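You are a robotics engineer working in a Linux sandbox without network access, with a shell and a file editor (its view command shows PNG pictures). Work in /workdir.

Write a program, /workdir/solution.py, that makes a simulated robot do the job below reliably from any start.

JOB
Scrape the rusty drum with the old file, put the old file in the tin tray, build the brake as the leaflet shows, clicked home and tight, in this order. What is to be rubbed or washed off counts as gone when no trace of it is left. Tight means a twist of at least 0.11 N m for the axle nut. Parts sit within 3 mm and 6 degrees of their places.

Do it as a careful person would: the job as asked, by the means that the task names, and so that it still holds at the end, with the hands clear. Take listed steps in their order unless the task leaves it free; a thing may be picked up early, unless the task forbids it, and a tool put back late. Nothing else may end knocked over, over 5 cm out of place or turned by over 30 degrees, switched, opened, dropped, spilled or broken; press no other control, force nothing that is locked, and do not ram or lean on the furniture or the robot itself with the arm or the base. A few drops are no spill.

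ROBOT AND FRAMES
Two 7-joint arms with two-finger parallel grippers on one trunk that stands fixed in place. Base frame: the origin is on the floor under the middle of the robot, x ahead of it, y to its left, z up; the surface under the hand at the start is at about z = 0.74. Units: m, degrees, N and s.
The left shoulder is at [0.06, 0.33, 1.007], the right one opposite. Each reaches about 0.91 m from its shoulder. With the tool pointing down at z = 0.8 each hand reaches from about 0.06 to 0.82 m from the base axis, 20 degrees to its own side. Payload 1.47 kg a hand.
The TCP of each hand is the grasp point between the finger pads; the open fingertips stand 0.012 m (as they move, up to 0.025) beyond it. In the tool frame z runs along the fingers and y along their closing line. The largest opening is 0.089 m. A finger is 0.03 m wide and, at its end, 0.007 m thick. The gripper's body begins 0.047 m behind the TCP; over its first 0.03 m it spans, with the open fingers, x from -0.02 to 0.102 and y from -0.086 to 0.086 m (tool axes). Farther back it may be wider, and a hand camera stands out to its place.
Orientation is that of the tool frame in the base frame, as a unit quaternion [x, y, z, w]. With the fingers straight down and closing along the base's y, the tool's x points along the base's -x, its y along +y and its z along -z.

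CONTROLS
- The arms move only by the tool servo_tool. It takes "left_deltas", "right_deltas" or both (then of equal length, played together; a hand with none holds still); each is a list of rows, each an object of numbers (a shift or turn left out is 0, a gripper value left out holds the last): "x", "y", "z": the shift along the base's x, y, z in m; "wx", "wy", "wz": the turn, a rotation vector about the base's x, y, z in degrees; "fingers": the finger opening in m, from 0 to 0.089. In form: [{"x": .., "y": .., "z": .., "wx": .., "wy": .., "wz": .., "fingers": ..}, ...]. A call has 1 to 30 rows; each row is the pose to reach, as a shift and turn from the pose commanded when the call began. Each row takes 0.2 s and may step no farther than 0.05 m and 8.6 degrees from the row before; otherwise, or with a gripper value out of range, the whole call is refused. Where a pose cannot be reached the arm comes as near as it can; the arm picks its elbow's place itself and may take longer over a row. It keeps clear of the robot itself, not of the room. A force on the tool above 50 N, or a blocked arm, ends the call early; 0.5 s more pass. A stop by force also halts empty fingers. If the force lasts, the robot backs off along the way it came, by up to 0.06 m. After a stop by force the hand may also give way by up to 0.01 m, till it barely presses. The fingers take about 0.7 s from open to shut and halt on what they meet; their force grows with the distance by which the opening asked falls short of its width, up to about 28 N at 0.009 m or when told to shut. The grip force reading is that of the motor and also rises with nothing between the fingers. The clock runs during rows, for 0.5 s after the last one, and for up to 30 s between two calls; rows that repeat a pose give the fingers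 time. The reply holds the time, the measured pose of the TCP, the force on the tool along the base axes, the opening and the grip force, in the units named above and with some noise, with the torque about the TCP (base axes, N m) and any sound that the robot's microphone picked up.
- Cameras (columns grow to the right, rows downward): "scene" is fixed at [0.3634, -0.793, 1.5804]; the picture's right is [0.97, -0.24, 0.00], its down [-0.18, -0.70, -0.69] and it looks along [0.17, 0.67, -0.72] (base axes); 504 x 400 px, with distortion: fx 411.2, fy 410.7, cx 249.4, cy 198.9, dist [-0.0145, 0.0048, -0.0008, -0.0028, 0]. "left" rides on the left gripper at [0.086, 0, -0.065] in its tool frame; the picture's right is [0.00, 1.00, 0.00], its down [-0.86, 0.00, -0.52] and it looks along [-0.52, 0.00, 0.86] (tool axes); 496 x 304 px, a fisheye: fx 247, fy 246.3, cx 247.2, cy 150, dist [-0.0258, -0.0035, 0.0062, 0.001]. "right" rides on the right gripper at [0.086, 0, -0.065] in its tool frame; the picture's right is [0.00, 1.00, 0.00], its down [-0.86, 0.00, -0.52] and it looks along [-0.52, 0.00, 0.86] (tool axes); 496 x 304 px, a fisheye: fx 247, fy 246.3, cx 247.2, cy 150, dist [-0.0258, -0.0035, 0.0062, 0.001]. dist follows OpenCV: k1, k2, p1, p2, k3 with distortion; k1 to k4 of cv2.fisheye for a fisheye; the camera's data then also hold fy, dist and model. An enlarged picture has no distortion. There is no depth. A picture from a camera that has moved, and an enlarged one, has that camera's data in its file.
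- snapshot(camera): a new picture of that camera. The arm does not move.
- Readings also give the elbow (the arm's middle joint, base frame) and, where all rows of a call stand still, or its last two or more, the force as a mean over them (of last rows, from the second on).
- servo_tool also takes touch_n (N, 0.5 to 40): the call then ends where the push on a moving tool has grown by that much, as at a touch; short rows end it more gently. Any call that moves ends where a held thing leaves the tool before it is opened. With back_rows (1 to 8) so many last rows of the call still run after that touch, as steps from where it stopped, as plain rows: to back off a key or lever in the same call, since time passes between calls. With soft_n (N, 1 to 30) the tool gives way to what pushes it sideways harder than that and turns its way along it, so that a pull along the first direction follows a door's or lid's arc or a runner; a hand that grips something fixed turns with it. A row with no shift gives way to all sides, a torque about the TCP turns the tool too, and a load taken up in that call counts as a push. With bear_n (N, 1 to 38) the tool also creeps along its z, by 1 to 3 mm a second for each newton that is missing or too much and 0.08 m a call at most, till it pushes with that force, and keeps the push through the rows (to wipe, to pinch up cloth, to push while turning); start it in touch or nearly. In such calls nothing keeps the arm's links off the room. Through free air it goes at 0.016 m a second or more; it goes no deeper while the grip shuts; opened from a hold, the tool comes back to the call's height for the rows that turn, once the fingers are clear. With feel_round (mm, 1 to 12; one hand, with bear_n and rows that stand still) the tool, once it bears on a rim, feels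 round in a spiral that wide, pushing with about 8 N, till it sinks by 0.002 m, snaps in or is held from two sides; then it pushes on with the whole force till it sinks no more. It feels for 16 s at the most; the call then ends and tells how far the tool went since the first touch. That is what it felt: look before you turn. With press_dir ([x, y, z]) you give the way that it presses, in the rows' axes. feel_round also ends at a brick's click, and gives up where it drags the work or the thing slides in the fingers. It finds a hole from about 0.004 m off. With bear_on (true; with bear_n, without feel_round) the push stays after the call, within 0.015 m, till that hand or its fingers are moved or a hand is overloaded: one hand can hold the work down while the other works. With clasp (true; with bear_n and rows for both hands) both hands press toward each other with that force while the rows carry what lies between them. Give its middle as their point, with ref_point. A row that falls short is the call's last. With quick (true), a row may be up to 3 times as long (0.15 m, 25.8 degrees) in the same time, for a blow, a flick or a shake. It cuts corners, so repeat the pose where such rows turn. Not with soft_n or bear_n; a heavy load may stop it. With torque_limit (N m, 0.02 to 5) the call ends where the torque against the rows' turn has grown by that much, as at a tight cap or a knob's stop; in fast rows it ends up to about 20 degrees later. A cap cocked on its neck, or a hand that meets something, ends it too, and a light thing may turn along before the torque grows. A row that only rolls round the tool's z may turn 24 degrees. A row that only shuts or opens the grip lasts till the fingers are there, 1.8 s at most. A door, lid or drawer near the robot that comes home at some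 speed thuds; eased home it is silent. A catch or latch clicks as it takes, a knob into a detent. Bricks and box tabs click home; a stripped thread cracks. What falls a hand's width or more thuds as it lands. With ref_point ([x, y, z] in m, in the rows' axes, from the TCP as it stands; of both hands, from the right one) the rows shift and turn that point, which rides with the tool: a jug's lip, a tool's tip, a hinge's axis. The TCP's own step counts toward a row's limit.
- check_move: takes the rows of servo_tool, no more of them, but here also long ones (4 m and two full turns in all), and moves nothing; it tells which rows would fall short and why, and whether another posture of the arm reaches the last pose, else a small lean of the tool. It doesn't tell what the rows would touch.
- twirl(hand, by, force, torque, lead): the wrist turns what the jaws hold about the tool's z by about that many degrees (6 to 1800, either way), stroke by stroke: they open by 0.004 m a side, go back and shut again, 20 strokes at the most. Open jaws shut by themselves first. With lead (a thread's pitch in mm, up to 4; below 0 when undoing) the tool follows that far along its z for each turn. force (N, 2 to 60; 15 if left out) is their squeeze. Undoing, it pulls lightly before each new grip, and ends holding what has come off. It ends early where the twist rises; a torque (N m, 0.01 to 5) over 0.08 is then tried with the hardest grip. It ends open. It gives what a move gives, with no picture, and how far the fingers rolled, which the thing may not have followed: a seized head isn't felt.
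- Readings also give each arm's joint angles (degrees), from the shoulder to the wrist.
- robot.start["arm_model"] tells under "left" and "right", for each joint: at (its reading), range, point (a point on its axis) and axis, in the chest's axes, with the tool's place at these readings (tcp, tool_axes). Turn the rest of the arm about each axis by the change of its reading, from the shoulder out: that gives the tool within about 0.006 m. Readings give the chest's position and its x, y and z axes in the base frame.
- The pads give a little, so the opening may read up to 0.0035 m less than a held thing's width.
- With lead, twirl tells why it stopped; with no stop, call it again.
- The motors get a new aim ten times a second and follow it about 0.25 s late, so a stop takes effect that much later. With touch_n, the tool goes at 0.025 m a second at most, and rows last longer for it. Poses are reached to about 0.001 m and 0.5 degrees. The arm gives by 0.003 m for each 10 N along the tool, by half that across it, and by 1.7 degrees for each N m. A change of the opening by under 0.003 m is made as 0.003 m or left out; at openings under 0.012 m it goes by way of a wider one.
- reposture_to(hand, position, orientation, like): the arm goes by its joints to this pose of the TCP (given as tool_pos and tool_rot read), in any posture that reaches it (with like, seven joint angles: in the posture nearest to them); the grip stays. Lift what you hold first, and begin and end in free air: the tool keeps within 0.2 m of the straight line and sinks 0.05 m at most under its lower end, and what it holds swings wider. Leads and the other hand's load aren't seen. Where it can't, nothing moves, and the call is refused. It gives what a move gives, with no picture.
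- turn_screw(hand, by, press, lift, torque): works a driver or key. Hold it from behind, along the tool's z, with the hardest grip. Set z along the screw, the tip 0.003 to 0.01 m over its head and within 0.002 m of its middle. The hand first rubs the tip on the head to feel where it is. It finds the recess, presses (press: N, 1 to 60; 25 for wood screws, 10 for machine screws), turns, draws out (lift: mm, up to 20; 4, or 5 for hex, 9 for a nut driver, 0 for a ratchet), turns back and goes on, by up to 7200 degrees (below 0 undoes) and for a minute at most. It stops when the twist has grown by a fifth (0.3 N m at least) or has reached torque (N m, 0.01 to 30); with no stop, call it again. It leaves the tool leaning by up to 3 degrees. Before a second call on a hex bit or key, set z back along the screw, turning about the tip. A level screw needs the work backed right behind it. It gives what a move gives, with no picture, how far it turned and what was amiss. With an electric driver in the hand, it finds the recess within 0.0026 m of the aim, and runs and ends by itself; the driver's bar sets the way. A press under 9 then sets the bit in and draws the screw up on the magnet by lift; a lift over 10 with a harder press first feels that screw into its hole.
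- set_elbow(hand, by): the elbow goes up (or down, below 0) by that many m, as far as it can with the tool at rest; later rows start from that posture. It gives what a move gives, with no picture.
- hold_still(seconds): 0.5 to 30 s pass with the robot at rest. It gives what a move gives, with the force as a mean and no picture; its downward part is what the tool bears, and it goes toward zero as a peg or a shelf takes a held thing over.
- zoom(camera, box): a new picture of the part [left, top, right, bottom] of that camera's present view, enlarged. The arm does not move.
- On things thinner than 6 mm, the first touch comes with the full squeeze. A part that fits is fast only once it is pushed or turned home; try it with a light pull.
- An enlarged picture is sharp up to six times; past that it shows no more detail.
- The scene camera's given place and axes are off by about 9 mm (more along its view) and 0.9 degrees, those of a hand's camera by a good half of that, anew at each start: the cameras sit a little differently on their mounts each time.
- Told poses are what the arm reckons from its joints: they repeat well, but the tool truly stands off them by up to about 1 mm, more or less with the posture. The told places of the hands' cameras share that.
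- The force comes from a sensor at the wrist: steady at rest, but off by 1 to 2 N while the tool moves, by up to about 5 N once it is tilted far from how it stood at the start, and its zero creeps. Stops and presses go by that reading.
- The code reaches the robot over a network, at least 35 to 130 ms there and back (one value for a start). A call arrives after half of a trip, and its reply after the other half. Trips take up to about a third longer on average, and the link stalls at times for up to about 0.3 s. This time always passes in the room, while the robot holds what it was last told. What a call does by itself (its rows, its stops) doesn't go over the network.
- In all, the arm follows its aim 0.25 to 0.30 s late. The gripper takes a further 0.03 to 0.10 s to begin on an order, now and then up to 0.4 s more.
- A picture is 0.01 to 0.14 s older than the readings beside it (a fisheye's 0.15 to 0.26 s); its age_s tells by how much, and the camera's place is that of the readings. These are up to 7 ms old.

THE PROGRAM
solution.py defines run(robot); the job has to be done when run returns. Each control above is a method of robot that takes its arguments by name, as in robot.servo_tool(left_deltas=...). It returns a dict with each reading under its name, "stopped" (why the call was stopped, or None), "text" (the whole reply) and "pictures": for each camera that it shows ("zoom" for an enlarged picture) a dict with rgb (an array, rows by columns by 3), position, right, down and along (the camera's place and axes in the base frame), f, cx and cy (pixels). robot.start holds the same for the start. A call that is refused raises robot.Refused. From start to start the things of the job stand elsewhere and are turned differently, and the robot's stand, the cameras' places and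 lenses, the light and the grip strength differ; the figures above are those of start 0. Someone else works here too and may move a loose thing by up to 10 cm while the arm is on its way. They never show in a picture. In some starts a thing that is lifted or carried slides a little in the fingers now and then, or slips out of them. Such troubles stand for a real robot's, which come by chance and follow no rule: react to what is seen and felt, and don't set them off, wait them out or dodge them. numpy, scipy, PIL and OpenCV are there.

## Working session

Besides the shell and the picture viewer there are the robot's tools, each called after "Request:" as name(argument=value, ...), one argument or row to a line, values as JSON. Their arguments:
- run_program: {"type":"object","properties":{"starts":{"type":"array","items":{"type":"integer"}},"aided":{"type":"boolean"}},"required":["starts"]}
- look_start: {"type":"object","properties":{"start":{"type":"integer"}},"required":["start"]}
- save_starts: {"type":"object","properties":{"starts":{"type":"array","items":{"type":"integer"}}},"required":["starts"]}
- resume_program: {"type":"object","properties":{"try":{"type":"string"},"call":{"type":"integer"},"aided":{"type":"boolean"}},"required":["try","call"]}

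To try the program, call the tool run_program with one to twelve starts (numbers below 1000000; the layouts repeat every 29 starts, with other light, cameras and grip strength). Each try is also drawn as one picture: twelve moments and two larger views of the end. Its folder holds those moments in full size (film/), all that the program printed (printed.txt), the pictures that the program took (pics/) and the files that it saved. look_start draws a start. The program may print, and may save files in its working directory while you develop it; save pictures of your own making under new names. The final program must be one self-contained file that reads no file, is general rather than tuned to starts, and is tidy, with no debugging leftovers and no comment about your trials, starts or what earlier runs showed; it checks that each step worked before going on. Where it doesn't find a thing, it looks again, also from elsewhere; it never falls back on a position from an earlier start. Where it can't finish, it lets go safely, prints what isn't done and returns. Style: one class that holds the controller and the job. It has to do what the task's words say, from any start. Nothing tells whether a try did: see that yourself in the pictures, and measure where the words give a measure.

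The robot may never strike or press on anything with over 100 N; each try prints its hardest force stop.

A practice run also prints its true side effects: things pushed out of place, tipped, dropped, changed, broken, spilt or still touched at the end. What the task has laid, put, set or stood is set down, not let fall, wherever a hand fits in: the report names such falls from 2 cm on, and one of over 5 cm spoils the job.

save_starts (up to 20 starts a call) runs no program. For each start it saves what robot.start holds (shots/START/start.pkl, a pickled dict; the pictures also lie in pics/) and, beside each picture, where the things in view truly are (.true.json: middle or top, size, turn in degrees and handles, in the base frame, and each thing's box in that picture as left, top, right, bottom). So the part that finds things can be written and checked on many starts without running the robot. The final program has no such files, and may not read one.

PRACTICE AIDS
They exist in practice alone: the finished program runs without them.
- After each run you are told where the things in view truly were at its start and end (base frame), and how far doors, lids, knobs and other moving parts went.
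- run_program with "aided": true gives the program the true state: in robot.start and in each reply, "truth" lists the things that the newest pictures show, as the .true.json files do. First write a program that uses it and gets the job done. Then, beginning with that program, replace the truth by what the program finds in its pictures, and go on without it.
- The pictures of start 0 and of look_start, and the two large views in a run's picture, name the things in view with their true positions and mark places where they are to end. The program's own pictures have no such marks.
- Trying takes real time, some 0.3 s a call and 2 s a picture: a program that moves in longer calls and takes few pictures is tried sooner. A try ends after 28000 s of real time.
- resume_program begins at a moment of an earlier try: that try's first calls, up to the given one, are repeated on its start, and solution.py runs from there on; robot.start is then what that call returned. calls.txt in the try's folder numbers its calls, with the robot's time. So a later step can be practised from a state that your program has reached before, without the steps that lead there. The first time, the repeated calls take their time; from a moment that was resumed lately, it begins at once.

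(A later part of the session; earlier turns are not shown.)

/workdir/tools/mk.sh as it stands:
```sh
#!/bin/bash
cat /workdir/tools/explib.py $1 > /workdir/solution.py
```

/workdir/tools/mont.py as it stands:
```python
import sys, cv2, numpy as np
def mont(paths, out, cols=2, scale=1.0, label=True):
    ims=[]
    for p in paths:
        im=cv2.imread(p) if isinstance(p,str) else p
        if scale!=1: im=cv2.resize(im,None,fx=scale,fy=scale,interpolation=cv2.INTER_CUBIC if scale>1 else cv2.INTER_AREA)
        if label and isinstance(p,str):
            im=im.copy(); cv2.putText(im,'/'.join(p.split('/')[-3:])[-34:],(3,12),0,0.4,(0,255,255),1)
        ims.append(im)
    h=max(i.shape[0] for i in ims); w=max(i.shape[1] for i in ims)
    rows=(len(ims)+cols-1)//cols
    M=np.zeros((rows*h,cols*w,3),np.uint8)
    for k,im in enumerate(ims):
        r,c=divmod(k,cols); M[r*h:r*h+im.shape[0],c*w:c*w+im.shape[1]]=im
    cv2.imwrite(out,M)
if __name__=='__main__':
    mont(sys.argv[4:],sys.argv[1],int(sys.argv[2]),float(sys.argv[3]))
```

Request:
run_program(
  starts=[0],
  aided=true,
)

```text
start 0: the program ran to its end; ended at 3 s after 14 calls; force stops 0; side effects: none; picture: runs/004_start0/film.png
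truly, at the start (base frame, m): old file middle [0.381, 0.027, 0.752], turned 93.0 degrees; rusty drum middle [0.646, -0.298, 0.776], turned -160.0 degrees; tray top [0.452, -0.317, 0.744], turned -91.0 degrees; new brake shoe middle [0.519, 0.121, 0.755], turned 91.0 degrees; hold-down spring middle [0.382, 0.384, 0.747], turned 152.0 degrees; wheel bearing middle [0.719, 0.141, 0.746], turned -75.0 degrees; new brake shoe middle [0.864, 0.411, 0.755], turned -9.0 degrees; wheel bearing middle [0.748, 0.273, 0.758], turned 2.0 degrees; bearing spacer middle [0.554, 0.305, 0.772], turned 59.0 degrees; wheel cylinder middle [0.383, 0.226, 0.751], turned -105.0 degrees; return spring middle [0.625, 0.371, 0.757], turned 177.0 degrees; spring retainer middle [0.818, 0.184, 0.744], turned 71.0 degrees; return spring middle [0.607, 0.473, 0.751], turned 124.0 degrees; axle nut middle [0.701, 0.071, 0.746], turned 26.0 degrees; grease cap middle [0.541, 0.197, 0.764], turned 92.0 degrees; tin tray middle [0.452, -0.317, 0.75], turned -91.0 degrees
truly, at the end (base frame, m): old file middle [0.381, 0.027, 0.752], turned 93.0 degrees; rusty drum middle [0.646, -0.298, 0.776], turned -160.0 degrees; tray top [0.452, -0.317, 0.744], turned -91.0 degrees; new brake shoe middle [0.519, 0.121, 0.755], turned 91.0 degrees; hold-down spring middle [0.382, 0.384, 0.747], turned 152.0 degrees; wheel bearing middle [0.719, 0.141, 0.746], turned -75.0 degrees; new brake shoe middle [0.864, 0.411, 0.755], turned -9.0 degrees; hold-down spring middle [0.814, 0.239, 0.747], turned 120.0 degrees; wheel bearing middle [0.748, 0.273, 0.758], turned 2.0 degrees; bearing spacer middle [0.554, 0.305, 0.772], turned 59.0 degrees; wheel cylinder middle [0.383, 0.226, 0.751], turned -105.0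 degrees; return spring middle [0.625, 0.371, 0.757], turned 177.0 degrees; spring retainer middle [0.818, 0.184, 0.744], turned 71.0 degrees; return spring middle [0.607, 0.473, 0.751], turned 124.0 degrees; spring retainer middle [0.633, 0.089, 0.744], turned -108.0 degrees; axle nut middle [0.701, 0.071, 0.746], turned 26.0 degrees
[{'name': 'old file', 'centre': [0.381, 0.027, 0.752], 'size': [0.25, 0.024, 0.024], 'yaw': 93.0, 'tilt': 0, 'foot_top_z': [0.739, 0.764]}, {'name': 'rusty drum', 'centre': [0.646, -0.298, 0.776], 'size': [0.195, 0.195, 0.073], 'yaw': -160.0, 'tilt': 0, 'foot_top_z': [0.74, 0.813]}, {'name': 'tray', 'top': [0.452, -0.317, 0.744], 'size': [0.294, 0.084], 'yaw': -91.0}, {'name': 'new brake shoe', 'centre': [0.519, 0.121, 0.755], 'size': [0.061, 0.15, 0.03], 'yaw': 91.0, 'tilt': 0, 'foot_top_z': [0.74, 0.77]}, {'name': 'hold-down spring', 'centre': [0.382, 0.384, 0.747], 'size': [0.014, 0.013, 0.014], 'yaw': 152.0, 'tilt': 0, 'foot_top_z': [0.74, 0.754]}, {'name': 'wheel bearing', 'centre': [0.719, 0.141, 0.746], 'size': [0.04, 0.04, 0.012], 'yaw': -75.0, 'tilt': 0, 'foot_top_z': [0.74, 0.752]}, {'name': 'new brake shoe', 'centre': [0.864, 0.411, 0.755], 'size': [0.061, 0.15, 0.03], 'yaw': -9.0, 'tilt': 0, 'foot_top_z': [0.74, 0.77]}, {'name': 'wheel bearing', 'centre': [0.748, 0.273, 0.758], 'size': [0.04, 0.04, 0.012], 'yaw': 2.0, 'tilt': 0, 'foot_top_z': [0.752, 0.764]}, {'name': 'bearing spacer', 'centre': [0.554, 0.305, 0.772], 'size': [0.024, 0.024, 0.04], 'yaw': 59.0, 'tilt': 0, 'foot_top_z': [0.752, 0.792]}, {'name': 'wheel cylinder', 'centre': [0.383, 0.226, 0.751], 'size': [0.054, 0.022, 0.027], 'yaw': -105.0, 'tilt': 86, 'foot_top_z': [0.739, 0.763]}, {'name': 'return spring', 'centre': [0.625, 0.371, 0.757], 'size': [0.112, 0.01, 0.019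], 'yaw': 177.0, 'tilt': 90, 'foot_top_z': [0.752, 0.762]}, {'name': 'spring retainer', 'centre': [0.818, 0.184, 0.744], 'size': [0.016, 0.016, 0.008], 'yaw': 71.0, 'tilt': 0, 'foot_top_z': [0.74, 0.748]}, {'name': 'return spring', 'centre': [0.607, 0.473, 0.751], 'size': [0.112, 0.01, 0.019], 'yaw': 124.0, 'tilt': 177, 'foot_top_z': [0.739, 0.763]}, {'name': 'axle nut', 'centre': [0.701, 0.071, 0.746], 'size': [0.026, 0.026, 0.012], 'yaw': 26.0, 'tilt': 0, 'foot_top_z': [0.74, 0.752]}, {'name': 'grease cap', 'centre': [0.541, 0.197, 0.764], 'size': [0.052, 0.052, 0.036], 'yaw': 92.0, 'tilt': 16, 'foot_top_z': [0.74, 0.789]}, {'name': 'tin tray', 'centre': [0.452, -0.317, 0.75], 'size': [0.3, 0.09, 0.02], 'yaw': -91.0, 'tilt': 0, 'foot_top_z': [0.74, 0.76]}]
```

```bash
cd /workdir; python3 -c "
import cv2,glob,sys
sys.path.insert(0,'tools')
from mont import mont
fs=sorted(glob.glob('runs/004_start0/pics/*zoom.png'))[::-1]
mont([cv2.imread(f)[::-1,::-1].copy() for f in fs],'view/a.png',4,1.0)
"
```

```text
(no output)
```

View /workdir/view/a.png

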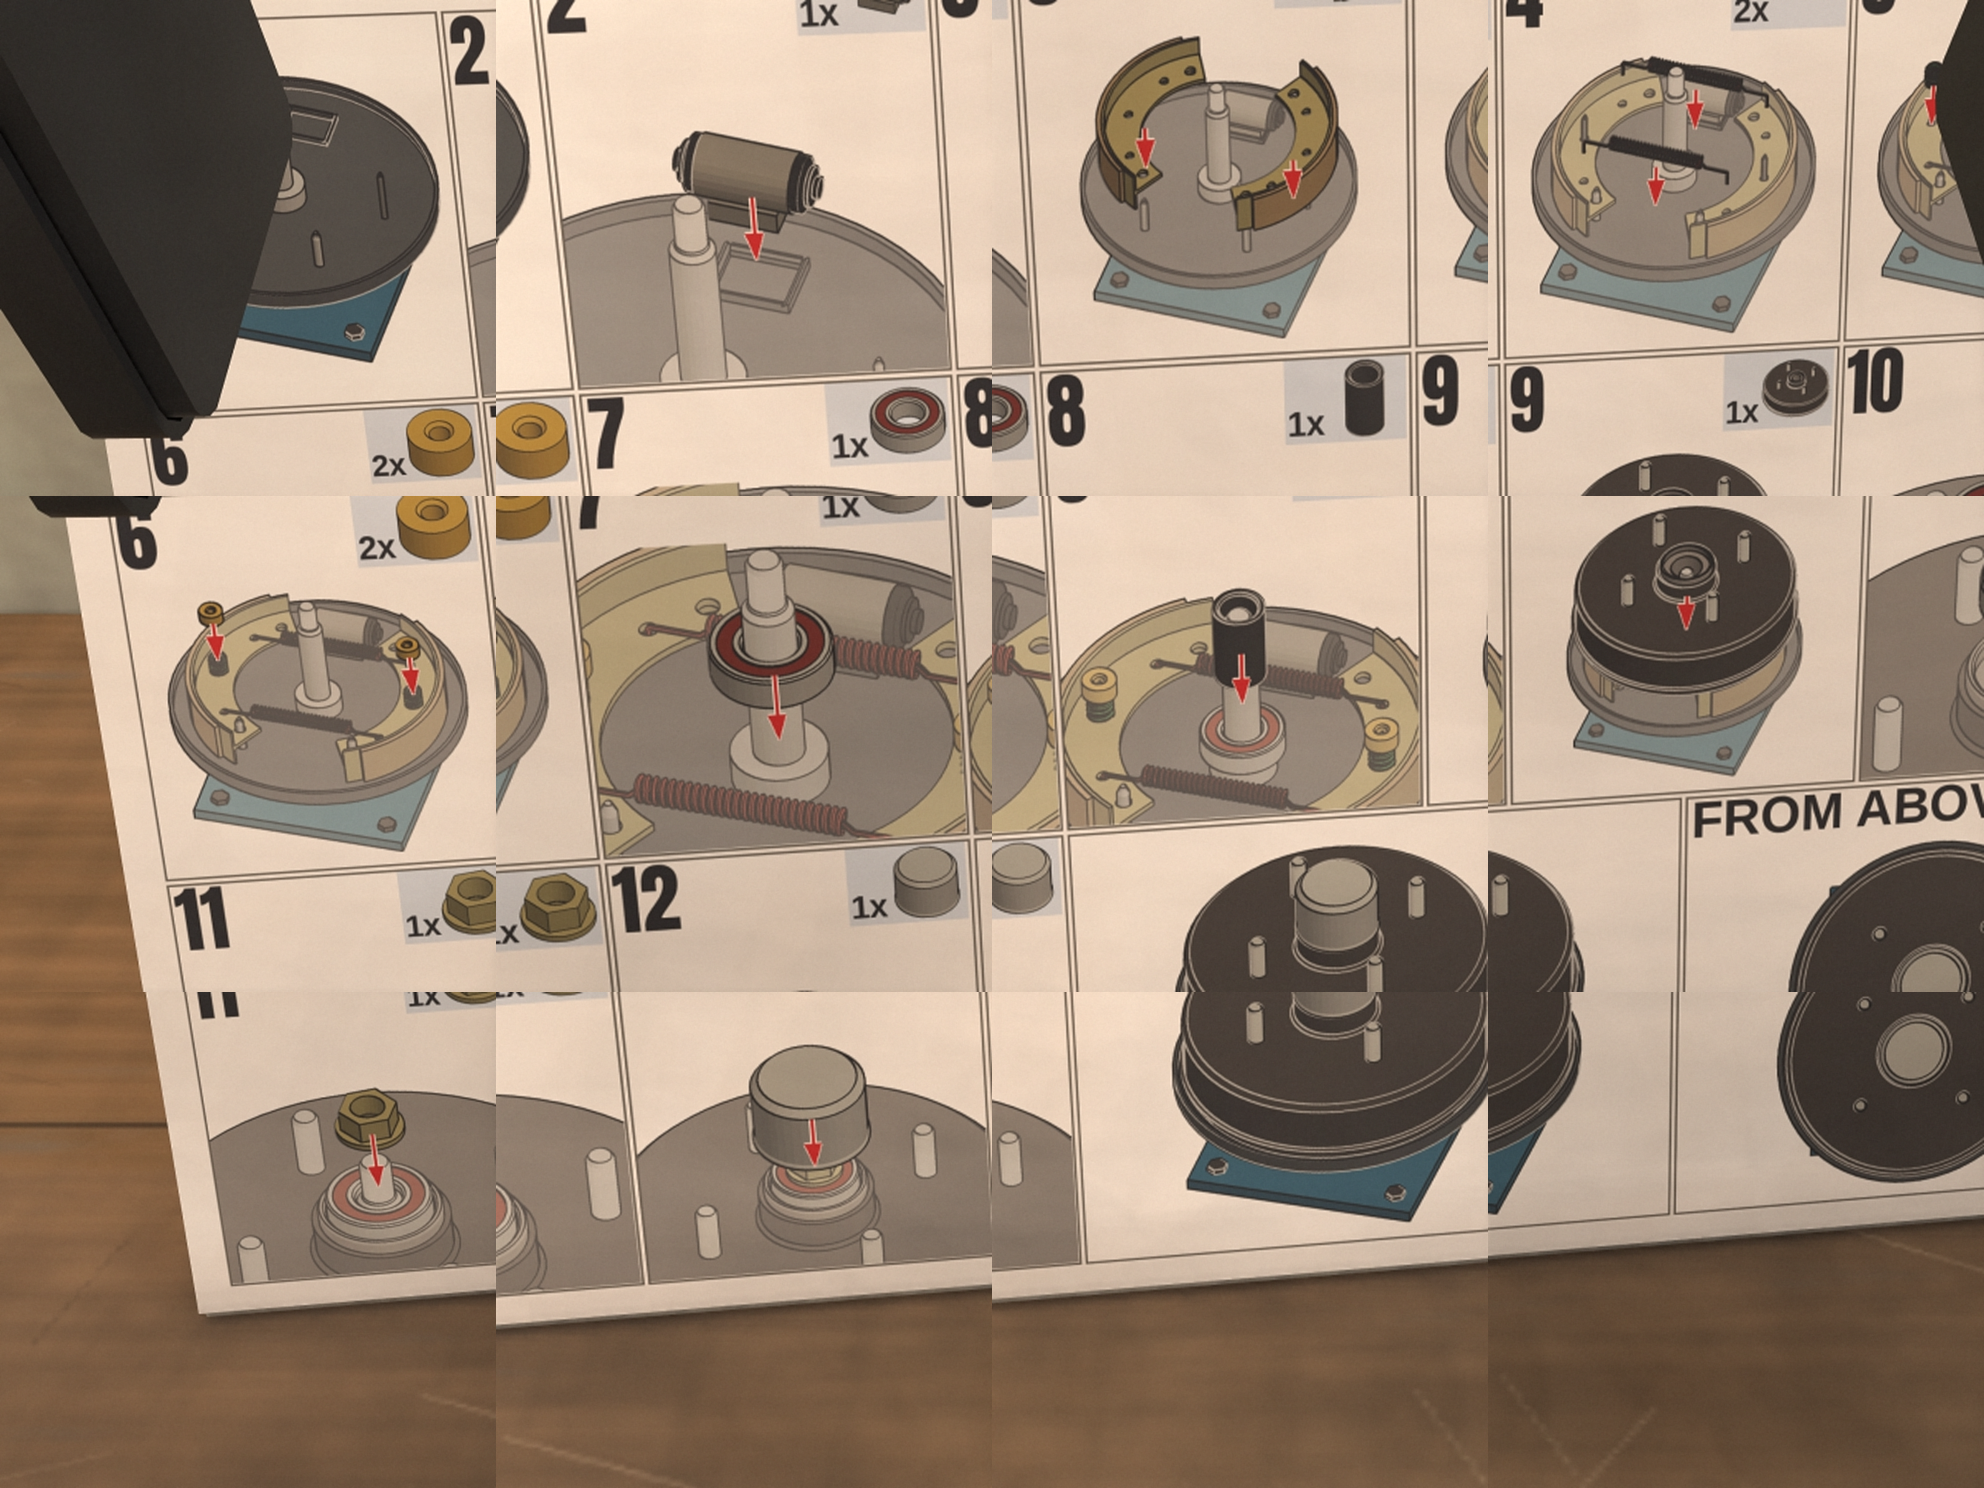

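```bash
cd /workdir
python3 - <<'EOF'
import pickle,numpy as np
from scipy.spatial.transform import Rotation as Rot
np.set_printoptions(precision=4,suppress=True,linewidth=150)
for h in('left','right'):
    A=[]
    for s in range(20):
        st=pickle.load(open(f'/workdir/shots/{s}/start.pkl','rb'))
        p=st['pictures'][h]; R=Rot.from_quat(st[h+'_tool_rot']).as_matrix(); t=np.array(st[h+'_tool_pos'])
        A.append(np.r_[R.T@(p['position']-t),R.T@p['along'],R.T@p['right']])
        if h=='left': print(s,t,st['right_tool_pos'],st['left_joint angles'],p['rgb'].shape,p['f'],p['cx'],p['cy'],st['pictures']['right']['f'],st['pictures']['scene']['position'],st['chest position'])
    A=np.array(A); print(A.mean(0),A.std(0))
EOF
```

```text
0 [0.4171 0.2021 1.1264] [0.3612, -0.1514, 1.1446] [86.9, -32.0, -47.3, 107.9, -23.1, 94.5, -137.7] (304, 496, 3) 247.0 247.2 150.0 247.0 [ 0.3634 -0.793   1.5804] [-0.0003, 0.0002, 1.0069]
1 [0.3578 0.1583 1.1677] [0.3716, -0.1243, 1.1778] [75.9, -28.1, -31.2, 105.2, -14.3, 99.1, -134.5] (304, 496, 3) 247.0 247.2 150.0 247.0 [0.2133 0.6754 1.7597] [0.0001, -0.0, 1.007]
2 [0.3179 0.0353 1.1714] [0.3392, -0.1942, 1.1723] [29.7, -13.9, 15.6, 97.0, 3.7, 96.5, -134.8] (304, 496, 3) 247.0 247.2 150.0 247.0 [ 0.2284 -1.1348  1.8344] [0.0002, 0.0, 1.007]
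3 [0.3775 0.1047 1.1389] [0.3524, -0.1711, 1.1476] [55.2, -16.4, -16.1, 104.8, -4.4, 90.8, -140.3] (304, 496, 3) 247.0 247.2 150.0 247.0 [0.3599 0.6827 1.6915] [0.0, 0.0001, 1.0071]
4 [0.3733 0.1184 1.1874] [0.3572, -0.1602, 1.1321] [53.7, -15.5, -15.5, 95.6, -4.1, 99.3, -141.9] (304, 496, 3) 247.0 247.2 150.0 247.0 [0.146  0.8915 1.4751] [0.0001, 0.0001, 1.0069]
5 [0.3809 0.0911 1.164 ] [0.3207, -0.2247, 1.212] [40.6, -12.2, -3.3, 97.2, -0.6, 94.9, -142.7] (304, 496, 3) 247.0 247.2 150.0 247.0 [0.2595 0.8287 1.4923] [0.0, 0.0002, 1.0069]
6 [0.357  0.1615 1.181 ] [0.377, -0.1054, 1.1574] [62.6, -24.6, -22.9, 102.8, -9.5, 100.0, -140.0] (304, 496, 3) 247.0 247.2 150.0 247.0 [-0.1857  0.8831  1.1596] [0.0001, 0.0001, 1.007]
7 [0.3602 0.1524 1.1931] [0.372, -0.1211, 1.1397] [50.7, -20.6, -14.5, 99.1, -5.1, 100.9, -144.0] (304, 496, 3) 247.0 247.2 150.0 247.0 [0.2885 0.8185 1.624 ] [-0.0001, -0.0001, 1.0071]
8 [0.3746 0.1142 1.1125] [0.3695, -0.1294, 1.1267] [54.4, -19.0, -16.0, 111.3, -5.2, 86.9, -140.6] (304, 496, 3) 247.0 247.2 150.0 247.0 [0.3095 0.5381 1.81  ] [-0.0001, -0.0001, 1.0071]
9 [0.3464 0.1832 1.1336] [0.3835, -0.0792, 1.103] [72.2, -35.0, -29.5, 115.6, -16.3, 95.4, -134.2] (304, 496, 3) 247.0 247.2 150.0 247.0 [0.244  0.6082 1.8022] [-0.0, 0.0, 1.0069]
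10 [0.3881 0.0504 1.0834] [0.3365, -0.2008, 1.1229] [38.9, -9.2, 1.4, 107.8, 0.2, 81.4, -139.7] (304, 496, 3) 247.0 247.2 150.0 247.0 [0.1214 0.917  1.1724] [0.0001, 0.0002, 1.007]
11 [0.3404 0.1948 1.1335] [0.3745, -0.1132, 1.1454] [65.5, -35.5, -25.6, 117.2, -14.6, 95.3, -137.1] (304, 496, 3) 247.0 247.2 150.0 247.0 [0.0575 0.7037 2.0995] [0.0001, -0.0, 1.0071]
12 [0.4669 0.277  1.1036] [0.38, -0.0926, 1.165] [109.0, -57.1, -56.6, 103.5, -47.7, 108.8, -130.1] (304, 496, 3) 247.0 247.2 150.0 247.0 [0.259  1.0691 1.297 ] [-0.0001, 0.0, 1.0069]
13 [0.373  0.1195 1.1422] [0.3386, -0.1975, 1.1976] [54.9, -18.7, -16.5, 106.1, -5.2, 91.9, -140.9] (304, 496, 3) 247.0 247.2 150.0 247.0 [0.1726 0.7331 2.1077] [0.0001, -0.0, 1.0069]
14 [0.3665 0.1367 1.1257] [0.3383, -0.1969, 1.199] [69.6, -24.9, -27.9, 111.6, -11.4, 90.7, -136.2] (304, 496, 3) 247.0 247.2 150.0 247.0 [0.0413 0.8082 1.4743] [0.0, -0.0001, 1.0069]
15 [0.3796 0.0955 1.1283] [0.3217, -0.2231, 1.1795] [45.2, -14.8, -7.4, 105.7, -1.9, 89.0, -141.9] (304, 496, 3) 247.0 247.2 150.0 247.0 [0.1355 0.7475 1.6598] [0.0001, -0.0001, 1.007]
16 [0.3679 0.1339 1.1847] [0.3342, -0.204, 1.1324] [57.6, -18.6, -18.9, 98.4, -6.0, 99.2, -141.3] (304, 496, 3) 247.0 247.2 150.0 247.0 [ 0.3524 -0.6457  1.7672] [-0.0002, -0.0, 1.007]
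17 [0.3372 0.2006 1.1699] [0.3738, -0.1171, 1.1881] [66.5, -34.2, -25.2, 110.0, -14.3, 101.3, -137.6] (304, 496, 3) 247.0 247.2 150.0 247.0 [0.0511 0.3701 2.3187] [0.0, -0.0001, 1.0071]
18 [0.3724 0.1204 1.1693] [0.334, -0.2041, 1.2125] [54.6, -17.2, -16.2, 100.3, -4.8, 96.3, -141.4] (304, 496, 3) 247.0 247.2 150.0 247.0 [0.1535 0.7497 2.0674] [-0.0002, -0.0, 1.0068]
19 [0.3892 0.0445 1.0829] [0.3669, -0.2826, 1.1421] [36.0, -8.3, 4.5, 106.9, 0.7, 81.4, -139.6] (304, 496, 3) 247.0 247.2 150.0 247.0 [0.1383 0.9389 1.836 ] [-0.0, 0.0001, 1.0069]
[ 0.0863 -0.0001 -0.0651 -0.5171 -0.0001  0.856  -0.0001  1.     -0.    ] [0.0003 0.0003 0.0002 0.0009 0.0009 0.0005 0.0007 0.     0.0007]
[ 0.0861 -0.0001 -0.0651 -0.5171 -0.      0.856  -0.0001  1.     -0.    ] [0.0008 0.0007 0.0003 0.0009 0.001  0.0005 0.0006 0.     0.001 ]
```

```bash
cd /workdir; cat > tools/explib.py <<'EOF'
import numpy as np, cv2, pickle
from scipy.spatial.transform import Rotation as Rot
np.set_printoptions(precision=4,suppress=True,linewidth=170)
CAM=np.array([0.0862,0,-0.0651]); ALONG=np.array([-0.5171,0,0.856])
def downR(yaw=0.0, pitch=0.0, roll=0.0):
    "fingers down; yaw = heading of the tool x (camera side); pitch>0 lifts the camera side"
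    return Rot.from_euler('z',yaw,degrees=True)*Rot.from_euler('y',-pitch,degrees=True)*Rot.from_euler('x',180+roll,degrees=True)
class X:
    def __init__(s,robot):
        s.r=robot; s.last=robot.start; s.log=[]
        s.cmd={h:[np.array(s.last[h+'_tool_pos']),Rot.from_quat(s.last[h+'_tool_rot'])] for h in('left','right')}
    def pose(s,h): return np.array(s.last[h+'_tool_pos']),Rot.from_quat(s.last[h+'_tool_rot'])
    def rows(s,h,path,f=None,**kw):
        k=0
        while k<len(path):
            p0,R0=s.cmd[h]; part=path[k:k+30]; rows=[]
            for p,R in part:
                a=p-p0; b=(R*R0.inv()).as_rotvec(degrees=True)
                row=dict(x=a[0],y=a[1],z=a[2],wx=b[0],wy=b[1],wz=b[2])
                if f is not None: row['fingers']=f
                rows.append({q:float(v) for q,v in row.items()})
            s.last=s.r.servo_tool(**{h+'_deltas':rows},**kw)
            if s.last['stopped']:
                print('STOP',s.last['stopped']); s.cmd[h]=list(s.pose(h)); return s.last
            s.cmd[h]=list(part[-1]); k+=30
        return s.last
    def move(s,h,p=None,R=None,f=None,step=0.04,astep=8,hold=1,**kw):
        p0,R0=s.cmd[h]
        p=p0 if p is None else np.array(p,float); R=R0 if R is None else R
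        d=p-p0; w=(R*R0.inv()).as_rotvec(degrees=True)
        n=max(1,int(np.ceil(max(np.linalg.norm(d)/step,np.linalg.norm(w)/astep))))
        path=[(p0+d*i/n,Rot.from_rotvec(w*i/n,degrees=True)*R0) for i in range(1,n+1)]
        return s.rows(h,path+[path[-1]]*hold,f,**kw)
    def show(s,h,tag=''):
        p,R=s.pose(h); L=s.last
        print(tag,'t',L['time'],h,'pos',p,'err mm',np.round((p-s.cmd[h][0])*1e3,1),'deg',np.round((R*s.cmd[h][1].inv()).as_rotvec(degrees=True),1),'F',L[h+'_contact_force'],'T',L[h+'_wrist_torque'],'w',L[h+'_grip_width'],L[h+'_gripper_force'],'q',L[h+'_joint angles'],{k:v for k,v in L.items() if 'sound' in k or 'heard' in k})
    def view(s,h,P,yaw,dist,pitch=0,roll=0):
        R=downR(yaw,pitch,roll); p=np.array(P)-R.apply(CAM+ALONG*dist)
        return s.move(h,p,R)
    def proj(s,pic,P):
        P=np.atleast_2d(P)-pic['position']
        q=np.stack([P@pic['right'],P@pic['down'],P@pic['along']],1)
        if pic.get('model')=='fisheye':
            r=np.hypot(q[:,0],q[:,1]); th=np.arctan2(r,q[:,2]); k=pic['dist']
            td=th*(1+k[0]*th**2+k[1]*th**4+k[2]*th**6+k[3]*th**8)/np.maximum(r,1e-9)
            return np.stack([pic['cx']+pic['f']*q[:,0]*td,pic['cy']+pic['fy']*q[:,1]*td],1)
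        return np.stack([pic['cx']+pic['f']*q[:,0]/q[:,2],pic['cy']+pic.get('fy',pic['f'])*q[:,1]/q[:,2]],1)
    def zoom_at(s,cam,P,half,tag=''):
        pic=dict(s.r.start['pictures'][cam]) if cam in s.r.start.get('pictures',{}) else dict(f=247,fy=246.3,cx=247.2,cy=150,model='fisheye',dist=[-0.0258,-0.0035,0.0062,0.001])
        if cam!='scene':
            p,R=s.pose(cam); pic.update(position=p+R.apply(CAM),right=R.apply([0,1,0]),along=R.apply(ALONG),down=R.apply([-0.856,0,-0.5171]))
        u,v=s.proj(pic,P)[0]; d=np.linalg.norm(np.array(P)-pic['position']); a=pic['f']*half/d
        H,W=(304,496) if cam!='scene' else (400,504)
        box=[float(max(0,u-a)),float(max(0,v-a)),float(min(W,u+a)),float(min(H,v+a))]
        r=s.r.zoom(camera=cam,box=box); s.keep(r,'zoom',cam,tag); return r
    def snap(s,cam,tag=''):
        r=s.r.snapshot(camera=cam); s.keep(r,cam,cam,tag); return r
    def keep(s,r,key,cam,tag):
        s.log.append(dict(pic=r['pictures'][key],cam=cam,tag=tag,last={k:v for k,v in s.last.items() if k not in('pictures','text')},reply={k:v for k,v in r.items() if k not in('pictures',)}))
    def save(s): pickle.dump(s.log,open('log.pkl','wb'))
EOF
cat > e1.py <<'EOF'
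def run(robot):
    x=X(robot)
    T=np.array([0.62,-0.07,0.82])
    x.move('right',[0.35,-0.40,1.1],downR(-90))
    x.move('left',[0.45,0.15,1.1],downR(90))
    for yaw,d,pitch,roll in [(90,.30,0,0),(45,.30,0,0),(0,.30,0,0),(-45,.30,0,0),(-90,.30,0,0),(-135,.30,0,0),(-90,.22,15,0),(0,.22,25,0),(0,.25,0,20),(0,.25,0,-20),(60,.22,-15,0)]:
        x.view('left',T,yaw,d,pitch,roll); x.show('left')
        x.snap('left','cal'); r=x.zoom_at('left',T,0.11,'cal')
    print(r)
    x.save()
EOF
tools/mk.sh e1.py
```

```text
(no output)
```

Request:
run_program(
  starts=[0],
)

```text
start 0: the program crashed; ended at 24 s after 35 calls; force stops 0; side effects: none; picture: runs/005_start0/film.png
truly, at the start (base frame, m): old file middle [0.381, 0.027, 0.752], turned 93.0 degrees; rusty drum middle [0.646, -0.298, 0.776], turned -160.0 degrees; tray top [0.452, -0.317, 0.744], turned -91.0 degrees; new brake shoe middle [0.519, 0.121, 0.755], turned 91.0 degrees; hold-down spring middle [0.382, 0.384, 0.747], turned 152.0 degrees; wheel bearing middle [0.719, 0.141, 0.746], turned -75.0 degrees; new brake shoe middle [0.864, 0.411, 0.755], turned -9.0 degrees; wheel bearing middle [0.748, 0.273, 0.758], turned 2.0 degrees; bearing spacer middle [0.554, 0.305, 0.772], turned 59.0 degrees; wheel cylinder middle [0.383, 0.226, 0.751], turned -105.0 degrees; return spring middle [0.625, 0.371, 0.757], turned 177.0 degrees; spring retainer middle [0.818, 0.184, 0.744], turned 71.0 degrees; return spring middle [0.607, 0.473, 0.751], turned 124.0 degrees; axle nut middle [0.701, 0.071, 0.746], turned 26.0 degrees; grease cap middle [0.541, 0.197, 0.764], turned 92.0 degrees; tin tray middle [0.452, -0.317, 0.75], turned -91.0 degrees
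truly, at the end (base frame, m): old file middle [0.381, 0.027, 0.752], turned 93.0 degrees; rusty drum middle [0.646, -0.298, 0.776], turned -160.0 degrees; tray top [0.452, -0.317, 0.744], turned -91.0 degrees; new brake shoe middle [0.519, 0.121, 0.755], turned 91.0 degrees; hold-down spring middle [0.382, 0.384, 0.747], turned 152.0 degrees; wheel bearing middle [0.719, 0.141, 0.746], turned -75.0 degrees; new brake shoe middle [0.864, 0.411, 0.755], turned -9.0 degrees; hold-down spring middle [0.814, 0.239, 0.747], turned 120.0 degrees; wheel bearing middle [0.748, 0.273, 0.758], turned 2.0 degrees; bearing spacer middle [0.554, 0.305, 0.772], turned 59.0 degrees; wheel cylinder middle [0.383, 0.226, 0.751], turned -105.0 degrees; return spring middle [0.625, 0.371, 0.757], turned 177.0 degrees; spring retainer middle [0.818, 0.184, 0.744], turned 71.0 degrees; return spring middle [0.607, 0.473, 0.751], turned 124.0 degrees; spring retainer middle [0.633, 0.089, 0.744], turned -108.0 degrees; axle nut middle [0.701, 0.071, 0.746], turned 26.0 degrees
1, -0.03, 0.0] w 0.0888 0.0 q [169.2, -93.6, -25.0, 95.9, -85.5, 154.8, -175.2] {}
 t 10.2 left pos [0.4476 0.1541 1.102 ] err mm [-221.1  272.8   90.3] deg [  0.1   0.3 144.1] F [-0.3, -0.1, -0.1] T [0.0, -0.04, 0.0] w 0.0888 0.1 q [169.2, -93.6, -25.0, 95.9, -85.5, 154.8, -175.2] {}
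 t 11.1 left pos [0.4476 0.1541 1.102 ] err mm [-172.4  293.    90.3] deg [  -0.2   -0.2 -170.9] F [-0.2, 0.0, -0.2] T [-0.01, -0.02, 0.0] w 0.0888 0.1 q [169.2, -93.6, -25.0, 95.9, -85.5, 154.8, -175.2] {}
 t 12.0 left pos [0.4476 0.1541 1.102 ] err mm [-123.7  272.8   90.3] deg [  -0.3   -0.1 -125.9] F [-0.2, 0.0, -0.1] T [-0.02, -0.02, 0.0] w 0.0888 0.1 q [169.2, -93.6, -25.0, 95.9, -85.5, 154.8, -175.2] {}
 t 14.1 left pos [0.4965 0.2084 1.0359] err mm [-123.5  273.1   89.7] deg [  -0.3  -32.9 -121.7] F [-0.2, -0.1, -0.2] T [-0.02, -0.02, 0.02] w 0.0888 0.0 q [140.5, -102.8, -38.7, 107.9, -79.0, 128.4, -146.4] {}
 t 17.4 left pos [0.469  0.2029 1.0332] err mm [-123.9  272.9   89.9] deg [  53.3   -0.1 -114.2] F [0.2, -0.1, 0.1] T [0.0, 0.02, -0.02] w 0.0888 0.1 q [126.6, -91.7, -46.9, 132.5, -87.4, 117.2, -52.7] {}
 t 19.1 left pos [0.5392 0.1515 1.0499] err mm [-123.9  272.4   90. ] deg [  -0.1   42.8 -118.4] F [0.2, 0.6, 0.4] T [-0.09, 0.02, 0.01] w 0.0888 0.0 q [158.8, -68.0, -66.8, 80.0, -80.3, 133.2, -63.8] {}
 t 21.2 left pos [0.5396 0.2544 1.0506] err mm [-123.5  273.5   90.7] deg [  -0.2  -43.3 -118.3] F [0.2, -0.3, -0.5] T [0.0, 0.03, 0.0] w 0.0888 0.0 q [130.2, -94.8, -46.0, 99.3, -72.7, 117.9, -68.6] {}
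 t 23.7 left pos [0.5256 0.254  1.0216] err mm [-123.7  273.3   89.7] deg [ -16.2  -28.4 -121.6] F [-0.1, -0.1, -0.1] T [0.0, -0.01, 0.02] w 0.0888 0.1 q [128.8, -88.0, -54.7, 97.2, -66.4, 118.5, -8.5] {}
Traceback (most recent call last):
  File "solution.py", line 68, in run
    x.snap('left','cal'); r=x.zoom_at('left',T,0.11,'cal')
                            ~~~~~~~~~^^^^^^^^^^^^^^^^^^^^^
  File "solution.py", line 55, in zoom_at
    r=s.r.zoom(camera=cam,box=box); s.keep(r,'zoom',cam,tag); return r
Refused: -50.83974861139528 is not a number from 0 to 304
```

```bash
cd /workdir; ls runs/005_start0
```

```text
calls.txt
film
film.png
pics
printed.txt
solution.py
```

```bash
cd /workdir; head -c 2500 runs/005_start0/printed.txt
```

```text
 t 7.5 left pos [0.4476 0.154  1.102 ] err mm [-172.4  155.1   90.3] deg [-0.2  0.2  9.1] F [-0.2, -0.1, -0.2] T [0.0, -0.03, 0.0] w 0.0888 0.0 q [169.2, -93.7, -24.9, 95.9, -85.5, 154.8, -175.2] {}
 t 8.4 left pos [0.4476 0.1541 1.102 ] err mm [-221.1  175.4   90.3] deg [-0.1  0.2 54.1] F [-0.3, -0.1, -0.3] T [0.0, -0.04, 0.0] w 0.0888 0.3 q [169.2, -93.6, -25.0, 95.9, -85.5, 154.8, -175.2] {}
 t 9.3 left pos [0.4476 0.1541 1.102 ] err mm [-241.3  224.1   90.3] deg [ 0.   0.3 99.1] F [-0.2, -0.1, -0.3] T [0.01, -0.03, 0.0] w 0.0888 0.0 q [169.2, -93.6, -25.0, 95.9, -85.5, 154.8, -175.2] {}
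 t 10.2 left pos [0.4476 0.1541 1.102 ] err mm [-221.1  272.8   90.3] deg [  0.1   0.3 144.1] F [-0.3, -0.1, -0.1] T [0.0, -0.04, 0.0] w 0.0888 0.1 q [169.2, -93.6, -25.0, 95.9, -85.5, 154.8, -175.2] {}
 t 11.1 left pos [0.4476 0.1541 1.102 ] err mm [-172.4  293.    90.3] deg [  -0.2   -0.2 -170.9] F [-0.2, 0.0, -0.2] T [-0.01, -0.02, 0.0] w 0.0888 0.1 q [169.2, -93.6, -25.0, 95.9, -85.5, 154.8, -175.2] {}
 t 12.0 left pos [0.4476 0.1541 1.102 ] err mm [-123.7  272.8   90.3] deg [  -0.3   -0.1 -125.9] F [-0.2, 0.0, -0.1] T [-0.02, -0.02, 0.0] w 0.0888 0.1 q [169.2, -93.6, -25.0, 95.9, -85.5, 154.8, -175.2] {}
 t 14.1 left pos [0.4965 0.2084 1.0359] err mm [-123.5  273.1   89.7] deg [  -0.3  -32.9 -121.7] F [-0.2, -0.1, -0.2] T [-0.02, -0.02, 0.02] w 0.0888 0.0 q [140.5, -102.8, -38.7, 107.9, -79.0, 128.4, -146.4] {}
 t 17.4 left pos [0.469  0.2029 1.0332] err mm [-123.9  272.9   89.9] deg [  53.3   -0.1 -114.2] F [0.2, -0.1, 0.1] T [0.0, 0.02, -0.02] w 0.0888 0.1 q [126.6, -91.7, -46.9, 132.5, -87.4, 117.2, -52.7] {}
 t 19.1 left pos [0.5392 0.1515 1.0499] err mm [-123.9  272.4   90. ] deg [  -0.1   42.8 -118.4] F [0.2, 0.6, 0.4] T [-0.09, 0.02, 0.01] w 0.0888 0.0 q [158.8, -68.0, -66.8, 80.0, -80.3, 133.2, -63.8] {}
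 t 21.2 left pos [0.5396 0.2544 1.0506] err mm [-123.5  273.5   90.7] deg [  -0.2  -43.3 -118.3] F [0.2, -0.3, -0.5] T [0.0, 0.03, 0.0] w 0.0888 0.0 q [130.2, -94.8, -46.0, 99.3, -72.7, 117.9, -68.6] {}
 t 23.7 left pos [0.5256 0.254  1.0216] err mm [-123.7  273.3   89.7] deg [ -16.2  -28.4 -121.6] F [-0.1, -0.1, -0.1] T [0.0, -0.01, 0.02] w 0.0888 0.1 q [128.8, -88.0, -54.7, 97.2, -66.4, 118.5, -8.5] {}
Traceback (most recent call last):
```

```bash
cd /workdir; python3 - <<'EOF'
s=open('tools/explib.py').read()
s=s.replace('''class X:
''','''def rodr(a,t):
    K=np.array([[0,-a[2],a[1]],[a[2],0,-a[0]],[-a[1],a[0],0]])
    return np.eye(3)+np.sin(t)*K+(1-np.cos(t))*K@K
class X:
    def fk(s,h,q):
        m=s.r.start['arm_model'][h] if 'arm_model' in s.r.start else ARM[h]
        R=np.eye(3); t=np.array([0,0,1.007]); ax=[]; pts=[]
        for a,p,d in zip(m['axis'],m['point'],np.radians(np.array(q)-m['at'])):
            a=np.array(a)/np.linalg.norm(a); p=np.array(p)
            ax.append(R@a); pts.append(R@p+t)
            E=rodr(a,d); t=t+R@(p-E@p); R=R@E
        tcp=R@np.array(m['tcp'])+t; ax=np.array(ax); pts=np.array(pts)
        J=np.vstack([np.cross(ax,tcp-pts).T,ax.T])
        return tcp,Rot.from_matrix(R@np.array(m['tool_axes']).T),J,pts
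    def ik(s,h,p,R,q,n=60,pull=0.3,limits=True):
        q=np.array(q,float); lo,hi=np.array(ARM[h]['range']).T
        for i in range(n):
            t,Q,J,_=s.fk(h,q); e=np.r_[p-t,(R*Q.inv()).as_rotvec()*0.3]; J=J.copy(); J[3:]*=0.3
            Ji=J.T@np.linalg.inv(J@J.T+1e-4*np.eye(6))
            z=np.zeros(7); z[[2,4]]=-pull*np.radians(q[[2,4]]) if i<n-5 else 0
            d=np.degrees(Ji@e+z-Ji@(J@z)); d*=min(1,20/max(np.abs(d).max(),1e-9)); q+=d
            if limits: q=np.clip(q,lo+3,hi-3)
        return q,np.linalg.norm(e)
    def natural(s,h,p,R):
        sg=-1 if h=='left' else 1; az=np.degrees(np.arctan2(p[1]+sg*0.33,p[0]-0.06))
        xx=R.apply([1,0,0]); w=(np.degrees(np.arctan2(xx[1],xx[0]))-az+180)%360-180
        return s.ik(h,p,R,[sg*az,20,0,80,0,70,-sg*w])
    def go(s,h,p,R,f=None,step=0.045,astep=8,hold=1,**kw):
        p0,R0=s.cmd[h]; p=np.array(p,float); q0=np.array(s.last[h+'_joint angles'])
        z0,z1=R0.apply([0,0,1]),R.apply([0,0,1]); c=np.cross(z0,z1); an=np.arctan2(np.linalg.norm(c),z0@z1)
        sw=c/max(np.linalg.norm(c),1e-9)*an
        tw=((Rot.from_rotvec(sw)*R0).inv()*R).as_rotvec()[2]
        qn,e=s.natural(h,p,R)
        if e>0.002: print('UNREACH',p,e)
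        def mk(tw):
            n=max(1,int(np.ceil(max(np.linalg.norm(p-p0)/step,np.degrees(abs(tw)+an)/astep))))
            return [(p0+(p-p0)*i/n,Rot.from_rotvec(sw*i/n)*R0*Rot.from_rotvec([0,0,tw*i/n])) for i in range(1,n+1)]
        q=q0
        for a,b in mk(tw): q,_=s.ik(h,a,b,q,n=3,pull=0,limits=False)
        k=np.round((qn[6]-q[6])/360)*(-1 if h=='left' else 1)
        path=mk(tw+2*np.pi*k)
        return s.rows(h,path+[path[-1]]*hold,f,**kw)
''')
s=s.replace("            s.cmd[h]=list(part[-1]); k+=30","""            if np.linalg.norm(s.pose(h)[0]-part[-1][0])>0.01 and not kw:
                print('SHORT',[l for l in s.last['text'].split('\\n') if not l.startswith(('left_','right_','chest'))]); s.cmd[h]=list(s.pose(h)); return s.last
            s.cmd[h]=list(part[-1]); k+=30""")
s=s.replace("        return s.move(h,p,R)\n","        return s.go(h,p,R)\n")
import pickle
st=pickle.load(open('shots/0/start.pkl','rb'))
s=s.replace("def downR","ARM="+repr(st['arm_model'])+"\ndef downR",1)
open('tools/explib.py','w').write(s)
EOF
cat > e1.py <<'EOF'
def run(robot):
    x=X(robot)
    T=np.array([0.62,-0.07,0.82])
    x.go('right',[0.35,-0.40,1.1],downR(90)); x.show('right')
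    x.go('left',[0.45,0.15,1.1],downR(-90)); x.show('left')
    for yaw,d,pitch,roll in [(-135,.30,0,0),(-90,.30,0,0),(-45,.30,0,0),(0,.30,0,0),(45,.30,0,0),(90,.30,0,0),(60,.22,-15,0),(0,.22,15,0),(-45,.25,0,20),(-45,.25,0,-20),(-110,.22,20,0)]:
        x.view('left',T,yaw,d,pitch,roll); x.show('left'); print('    nat',x.natural('left',*x.cmd['left']))
        x.snap('left','cal'); r=x.zoom_at('left',T,0.11,'cal')
    print(r['text'],r.keys())
    x.save()
EOF
tools/mk.sh e1.py
```

```text
(no output)
```

Request:
run_program(
  starts=[0],
  aided=true,
)

```text
start 0: the program ran to its end; ended at 33 s after 35 calls; force stops 0; side effects: none; picture: runs/006_start0/film.png
truly, at the start (base frame, m): old file middle [0.381, 0.027, 0.752], turned 93.0 degrees; rusty drum middle [0.646, -0.298, 0.776], turned -160.0 degrees; tray top [0.452, -0.317, 0.744], turned -91.0 degrees; new brake shoe middle [0.519, 0.121, 0.755], turned 91.0 degrees; hold-down spring middle [0.382, 0.384, 0.747], turned 152.0 degrees; wheel bearing middle [0.719, 0.141, 0.746], turned -75.0 degrees; new brake shoe middle [0.864, 0.411, 0.755], turned -9.0 degrees; wheel bearing middle [0.748, 0.273, 0.758], turned 2.0 degrees; bearing spacer middle [0.554, 0.305, 0.772], turned 59.0 degrees; wheel cylinder middle [0.383, 0.226, 0.751], turned -105.0 degrees; return spring middle [0.625, 0.371, 0.757], turned 177.0 degrees; spring retainer middle [0.818, 0.184, 0.744], turned 71.0 degrees; return spring middle [0.607, 0.473, 0.751], turned 124.0 degrees; axle nut middle [0.701, 0.071, 0.746], turned 26.0 degrees; grease cap middle [0.541, 0.197, 0.764], turned 92.0 degrees; tin tray middle [0.452, -0.317, 0.75], turned -91.0 degrees
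truly, at the end (base frame, m): old file middle [0.381, 0.027, 0.752], turned 93.0 degrees; rusty drum middle [0.646, -0.298, 0.776], turned -160.0 degrees; tray top [0.452, -0.317, 0.744], turned -91.0 degrees; new brake shoe middle [0.519, 0.121, 0.755], turned 91.0 degrees; wheel bearing middle [0.719, 0.141, 0.746], turned -75.0 degrees; new brake shoe middle [0.864, 0.411, 0.755], turned -9.0 degrees; bearing spacer middle [0.554, 0.305, 0.772], turned 59.0 degrees; wheel cylinder middle [0.383, 0.226, 0.751], turned -105.0 degrees; return spring middle [0.625, 0.371, 0.757], turned 177.0 degrees; spring retainer middle [0.818, 0.184, 0.744], turned 71.0 degrees; return spring middle [0.607, 0.473, 0.751], turned 124.0 degrees; spring retainer middle [0.633, 0.089, 0.744], turned -108.0 degrees; axle nut middle [0.701, 0.071, 0.746], turned 26.0 degrees; grease cap middle [0.541, 0.197, 0.764], turned 92.0 degrees; leaflet middle [0.951, -0.16, 0.873], turned -84.0 degrees; tin tray middle [0.452, -0.317, 0.75], turned -91.0 degrees
009  1.0121] err mm [-0.1  0.2  0.4] deg [0.  0.2 0. ] F [0.0, 0.0, 0.0] T [-0.01, 0.01, -0.01] w 0.0888 0.0 q [54.4, 49.2, -53.5, 50.6, 37.6, 93.9, 105.8] {}
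    nat (array([ 30.5826,  40.0551,   0.0016,  52.6884,   0.0024,  87.2641, 120.5909]), np.float64(3.116052483016242e-16))
 t 22.7 left pos [ 0.6485 -0.0194  0.9316] err mm [-0.8 -0.1 -0.3] deg [-0.1 -0.   0.2] F [0.0, 0.0, -0.2] T [-0.02, 0.01, 0.02] w 0.0888 0.1 q [41.7, 55.9, -39.4, 46.7, 46.3, 89.5, 73.6] {}
    nat (array([22.2103, 51.1725,  7.3416, 48.2495,  9.3659, 81.7563, 85.455 ]), np.float64(4.5252015185982564e-11))
 t 25.8 left pos [ 0.6149 -0.0705  0.9467] err mm [ 0.2 -0.5  0.5] deg [ 0.1 -0.1 -0.1] F [0.0, 0.1, -0.1] T [-0.01, 0.0, -0.02] w 0.0888 0.1 q [68.5, 43.3, -45.8, 74.7, 24.0, 60.6, 25.1] {}
    nat (array([42.0678, 35.0294, -5.1148, 75.5409, -7.4092, 57.9016, 41.4878]), np.float64(1.9035600455716046e-13))
UNREACH [ 0.6144 -0.1365  0.9599] 0.021226912120795135
SHORT ['time: 28.0', 'left hand out of reach, approached as far as the arm can: row 7 (row 7: the arm is stretched; short by 0.007 m and 5.0 degrees)', "left joints allow a turn about the tool's z of: [180.0, -170.0]"]
 t 28.0 left pos [ 0.6134 -0.1214  0.9565] err mm [0. 0. 0.] deg [0. 0. 0.] F [0.6, 0.1, 0.3] T [-0.02, 0.09, -0.01] w 0.0888 0.1 q [51.8, 65.3, -32.4, 23.2, 11.4, 90.2, 3.9] {}
    nat (array([ 47.5563,  61.7233,  -9.0233,  26.9474, -10.1406,  88.3678,   8.4594]), np.float64(5.401617888115259e-06))
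UNREACH [ 0.6865 -0.0644  0.9599] 0.057697583811470596
SHORT ['time: 28.9', 'left hand out of reach, approached as far as the arm can: row 1 (row 1: the arm is stretched; short by 0.012 m and 5.0 degrees)', "left joints allow a turn about the tool's z of: [180.0, -170.0]"]
 t 28.9 left pos [ 0.6153 -0.1185  0.957 ] err mm [0. 0. 0.] deg [0. 0. 0.] F [0.2, 0.6, 0.2] T [-0.1, 0.02, -0.03] w 0.0888 0.1 q [51.1, 62.7, -27.6, 27.1, 8.5, 88.3, 2.8] {}
    nat (array([46.1519, 63.2394, -8.0053, 23.6113, -8.938 , 90.0105,  6.6038]), np.float64(5.1346965571835554e-05))
 t 32.7 left pos [ 0.626  -0.0547  0.9448] err mm [ 0.4  0.  -0.4] deg [ 0.  -0.3  0.2] F [0.0, -0.2, -0.4] T [0.0, 0.02, 0.01] w 0.0888 0.1 q [26.0, 43.7, 3.4, 60.4, 18.1, 73.4, -86.4] {}
    nat (array([ 22.2936,  44.3189,   9.8629,  59.8278,  13.4291,  73.4459, -84.3277]), np.float64(5.9271495864213876e-12))
1.62 times; it has an f, cx and cy of its own dict_keys(['stopped', 'text', '1.62 times; it has an f, cx and cy of its own', 'truth', 'pictures'])
```

```bash
cd /workdir; cut -c1-220 runs/006_start0/printed.txt | head -12; python3 tools/mont.py view/a.png 4 0.8 runs/006_start0/pics/*zoom.png
```

```text
 t 3.2 right pos [ 0.3498 -0.4001  1.0999] err mm [-0.2 -0.1 -0.1] deg [ 0.1  0.1 -0.3] F [0.7, 0.2, 0.1] T [-0.03, 0.1, 0.0] w 0.0888 0.0 q [22.8, -39.0, -23.8, 125.3, -14.6, 91.2, -86.2] {}
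 t 6.4 left pos [0.4499 0.1493 1.0996] err mm [-0.1 -0.7 -0.4] deg [ 0.2  0.1 -0.2] F [0.1, 0.1, -0.1] T [-0.02, 0.02, 0.0] w 0.0888 0.1 q [71.9, -12.6, -41.2, 104.8, -8.4, 84.9, -58.0] {}
UNREACH [ 0.5713 -0.1187  1.0117] 0.005426059382718223
 t 9.3 left pos [ 0.568  -0.1117  1.0141] err mm [-3.3  7.   2.4] deg [ 0.  -0.1  1.2] F [0.0, 0.0, 0.1] T [0.0, -0.02, 0.0] w 0.0888 0.1 q [45.9, 59.3, -27.7, 19.9, 24.1, 102.6, -97.3] {}
    nat (array([ 41.2699,  60.3211,  -0.0039,  17.2082,   0.0101, 102.1718, -93.7204]), np.float64(0.005426059382718022))
UNREACH [ 0.62   -0.1389  1.0117] 0.04525839481248055
SHORT ['time: 11.2', 'left hand out of reach, approached as far as the arm can: row 1 (row 1: the arm is stretched; short by 0.008 m and 6.0 degrees)', "left joints allow a turn about the tool's z of: [80.0, -270.0]"]
 t 11.2 left pos [ 0.5699 -0.112   1.0132] err mm [0. 0. 0.] deg [0. 0. 0.] F [-0.3, 0.0, -0.1] T [0.0, -0.04, 0.0] w 0.0888 0.1 q [46.4, 58.3, -27.3, 22.2, 23.4, 101.2, -96.2] {}
    nat (array([ 40.918 ,  56.9091,  -0.0002,  22.9452,   0.0004,  99.8871, -91.4269]), np.float64(8.14162493559471e-05))
UNREACH [ 0.6687 -0.1187  1.0117] 0.06585411836182863
SHORT ['time: 12.1', 'left hand out of reach, approached as far as the arm can: row 1 (row 1: the arm is stretched; short by 0.008 m and 6.0 degrees)', "left joints allow a turn about the tool's z of: [80.0, -270.0]"]
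 t 12.1 left pos [ 0.571  -0.1113  1.0118] err mm [0. 0. 0.] deg [0. 0. 0.] F [0.0, -0.1, 0.2] T [0.0, 0.02, 0.0] w 0.0888 0.1 q [46.0, 58.9, -27.2, 21.2, 23.6, 101.6, -94.1] {}
```

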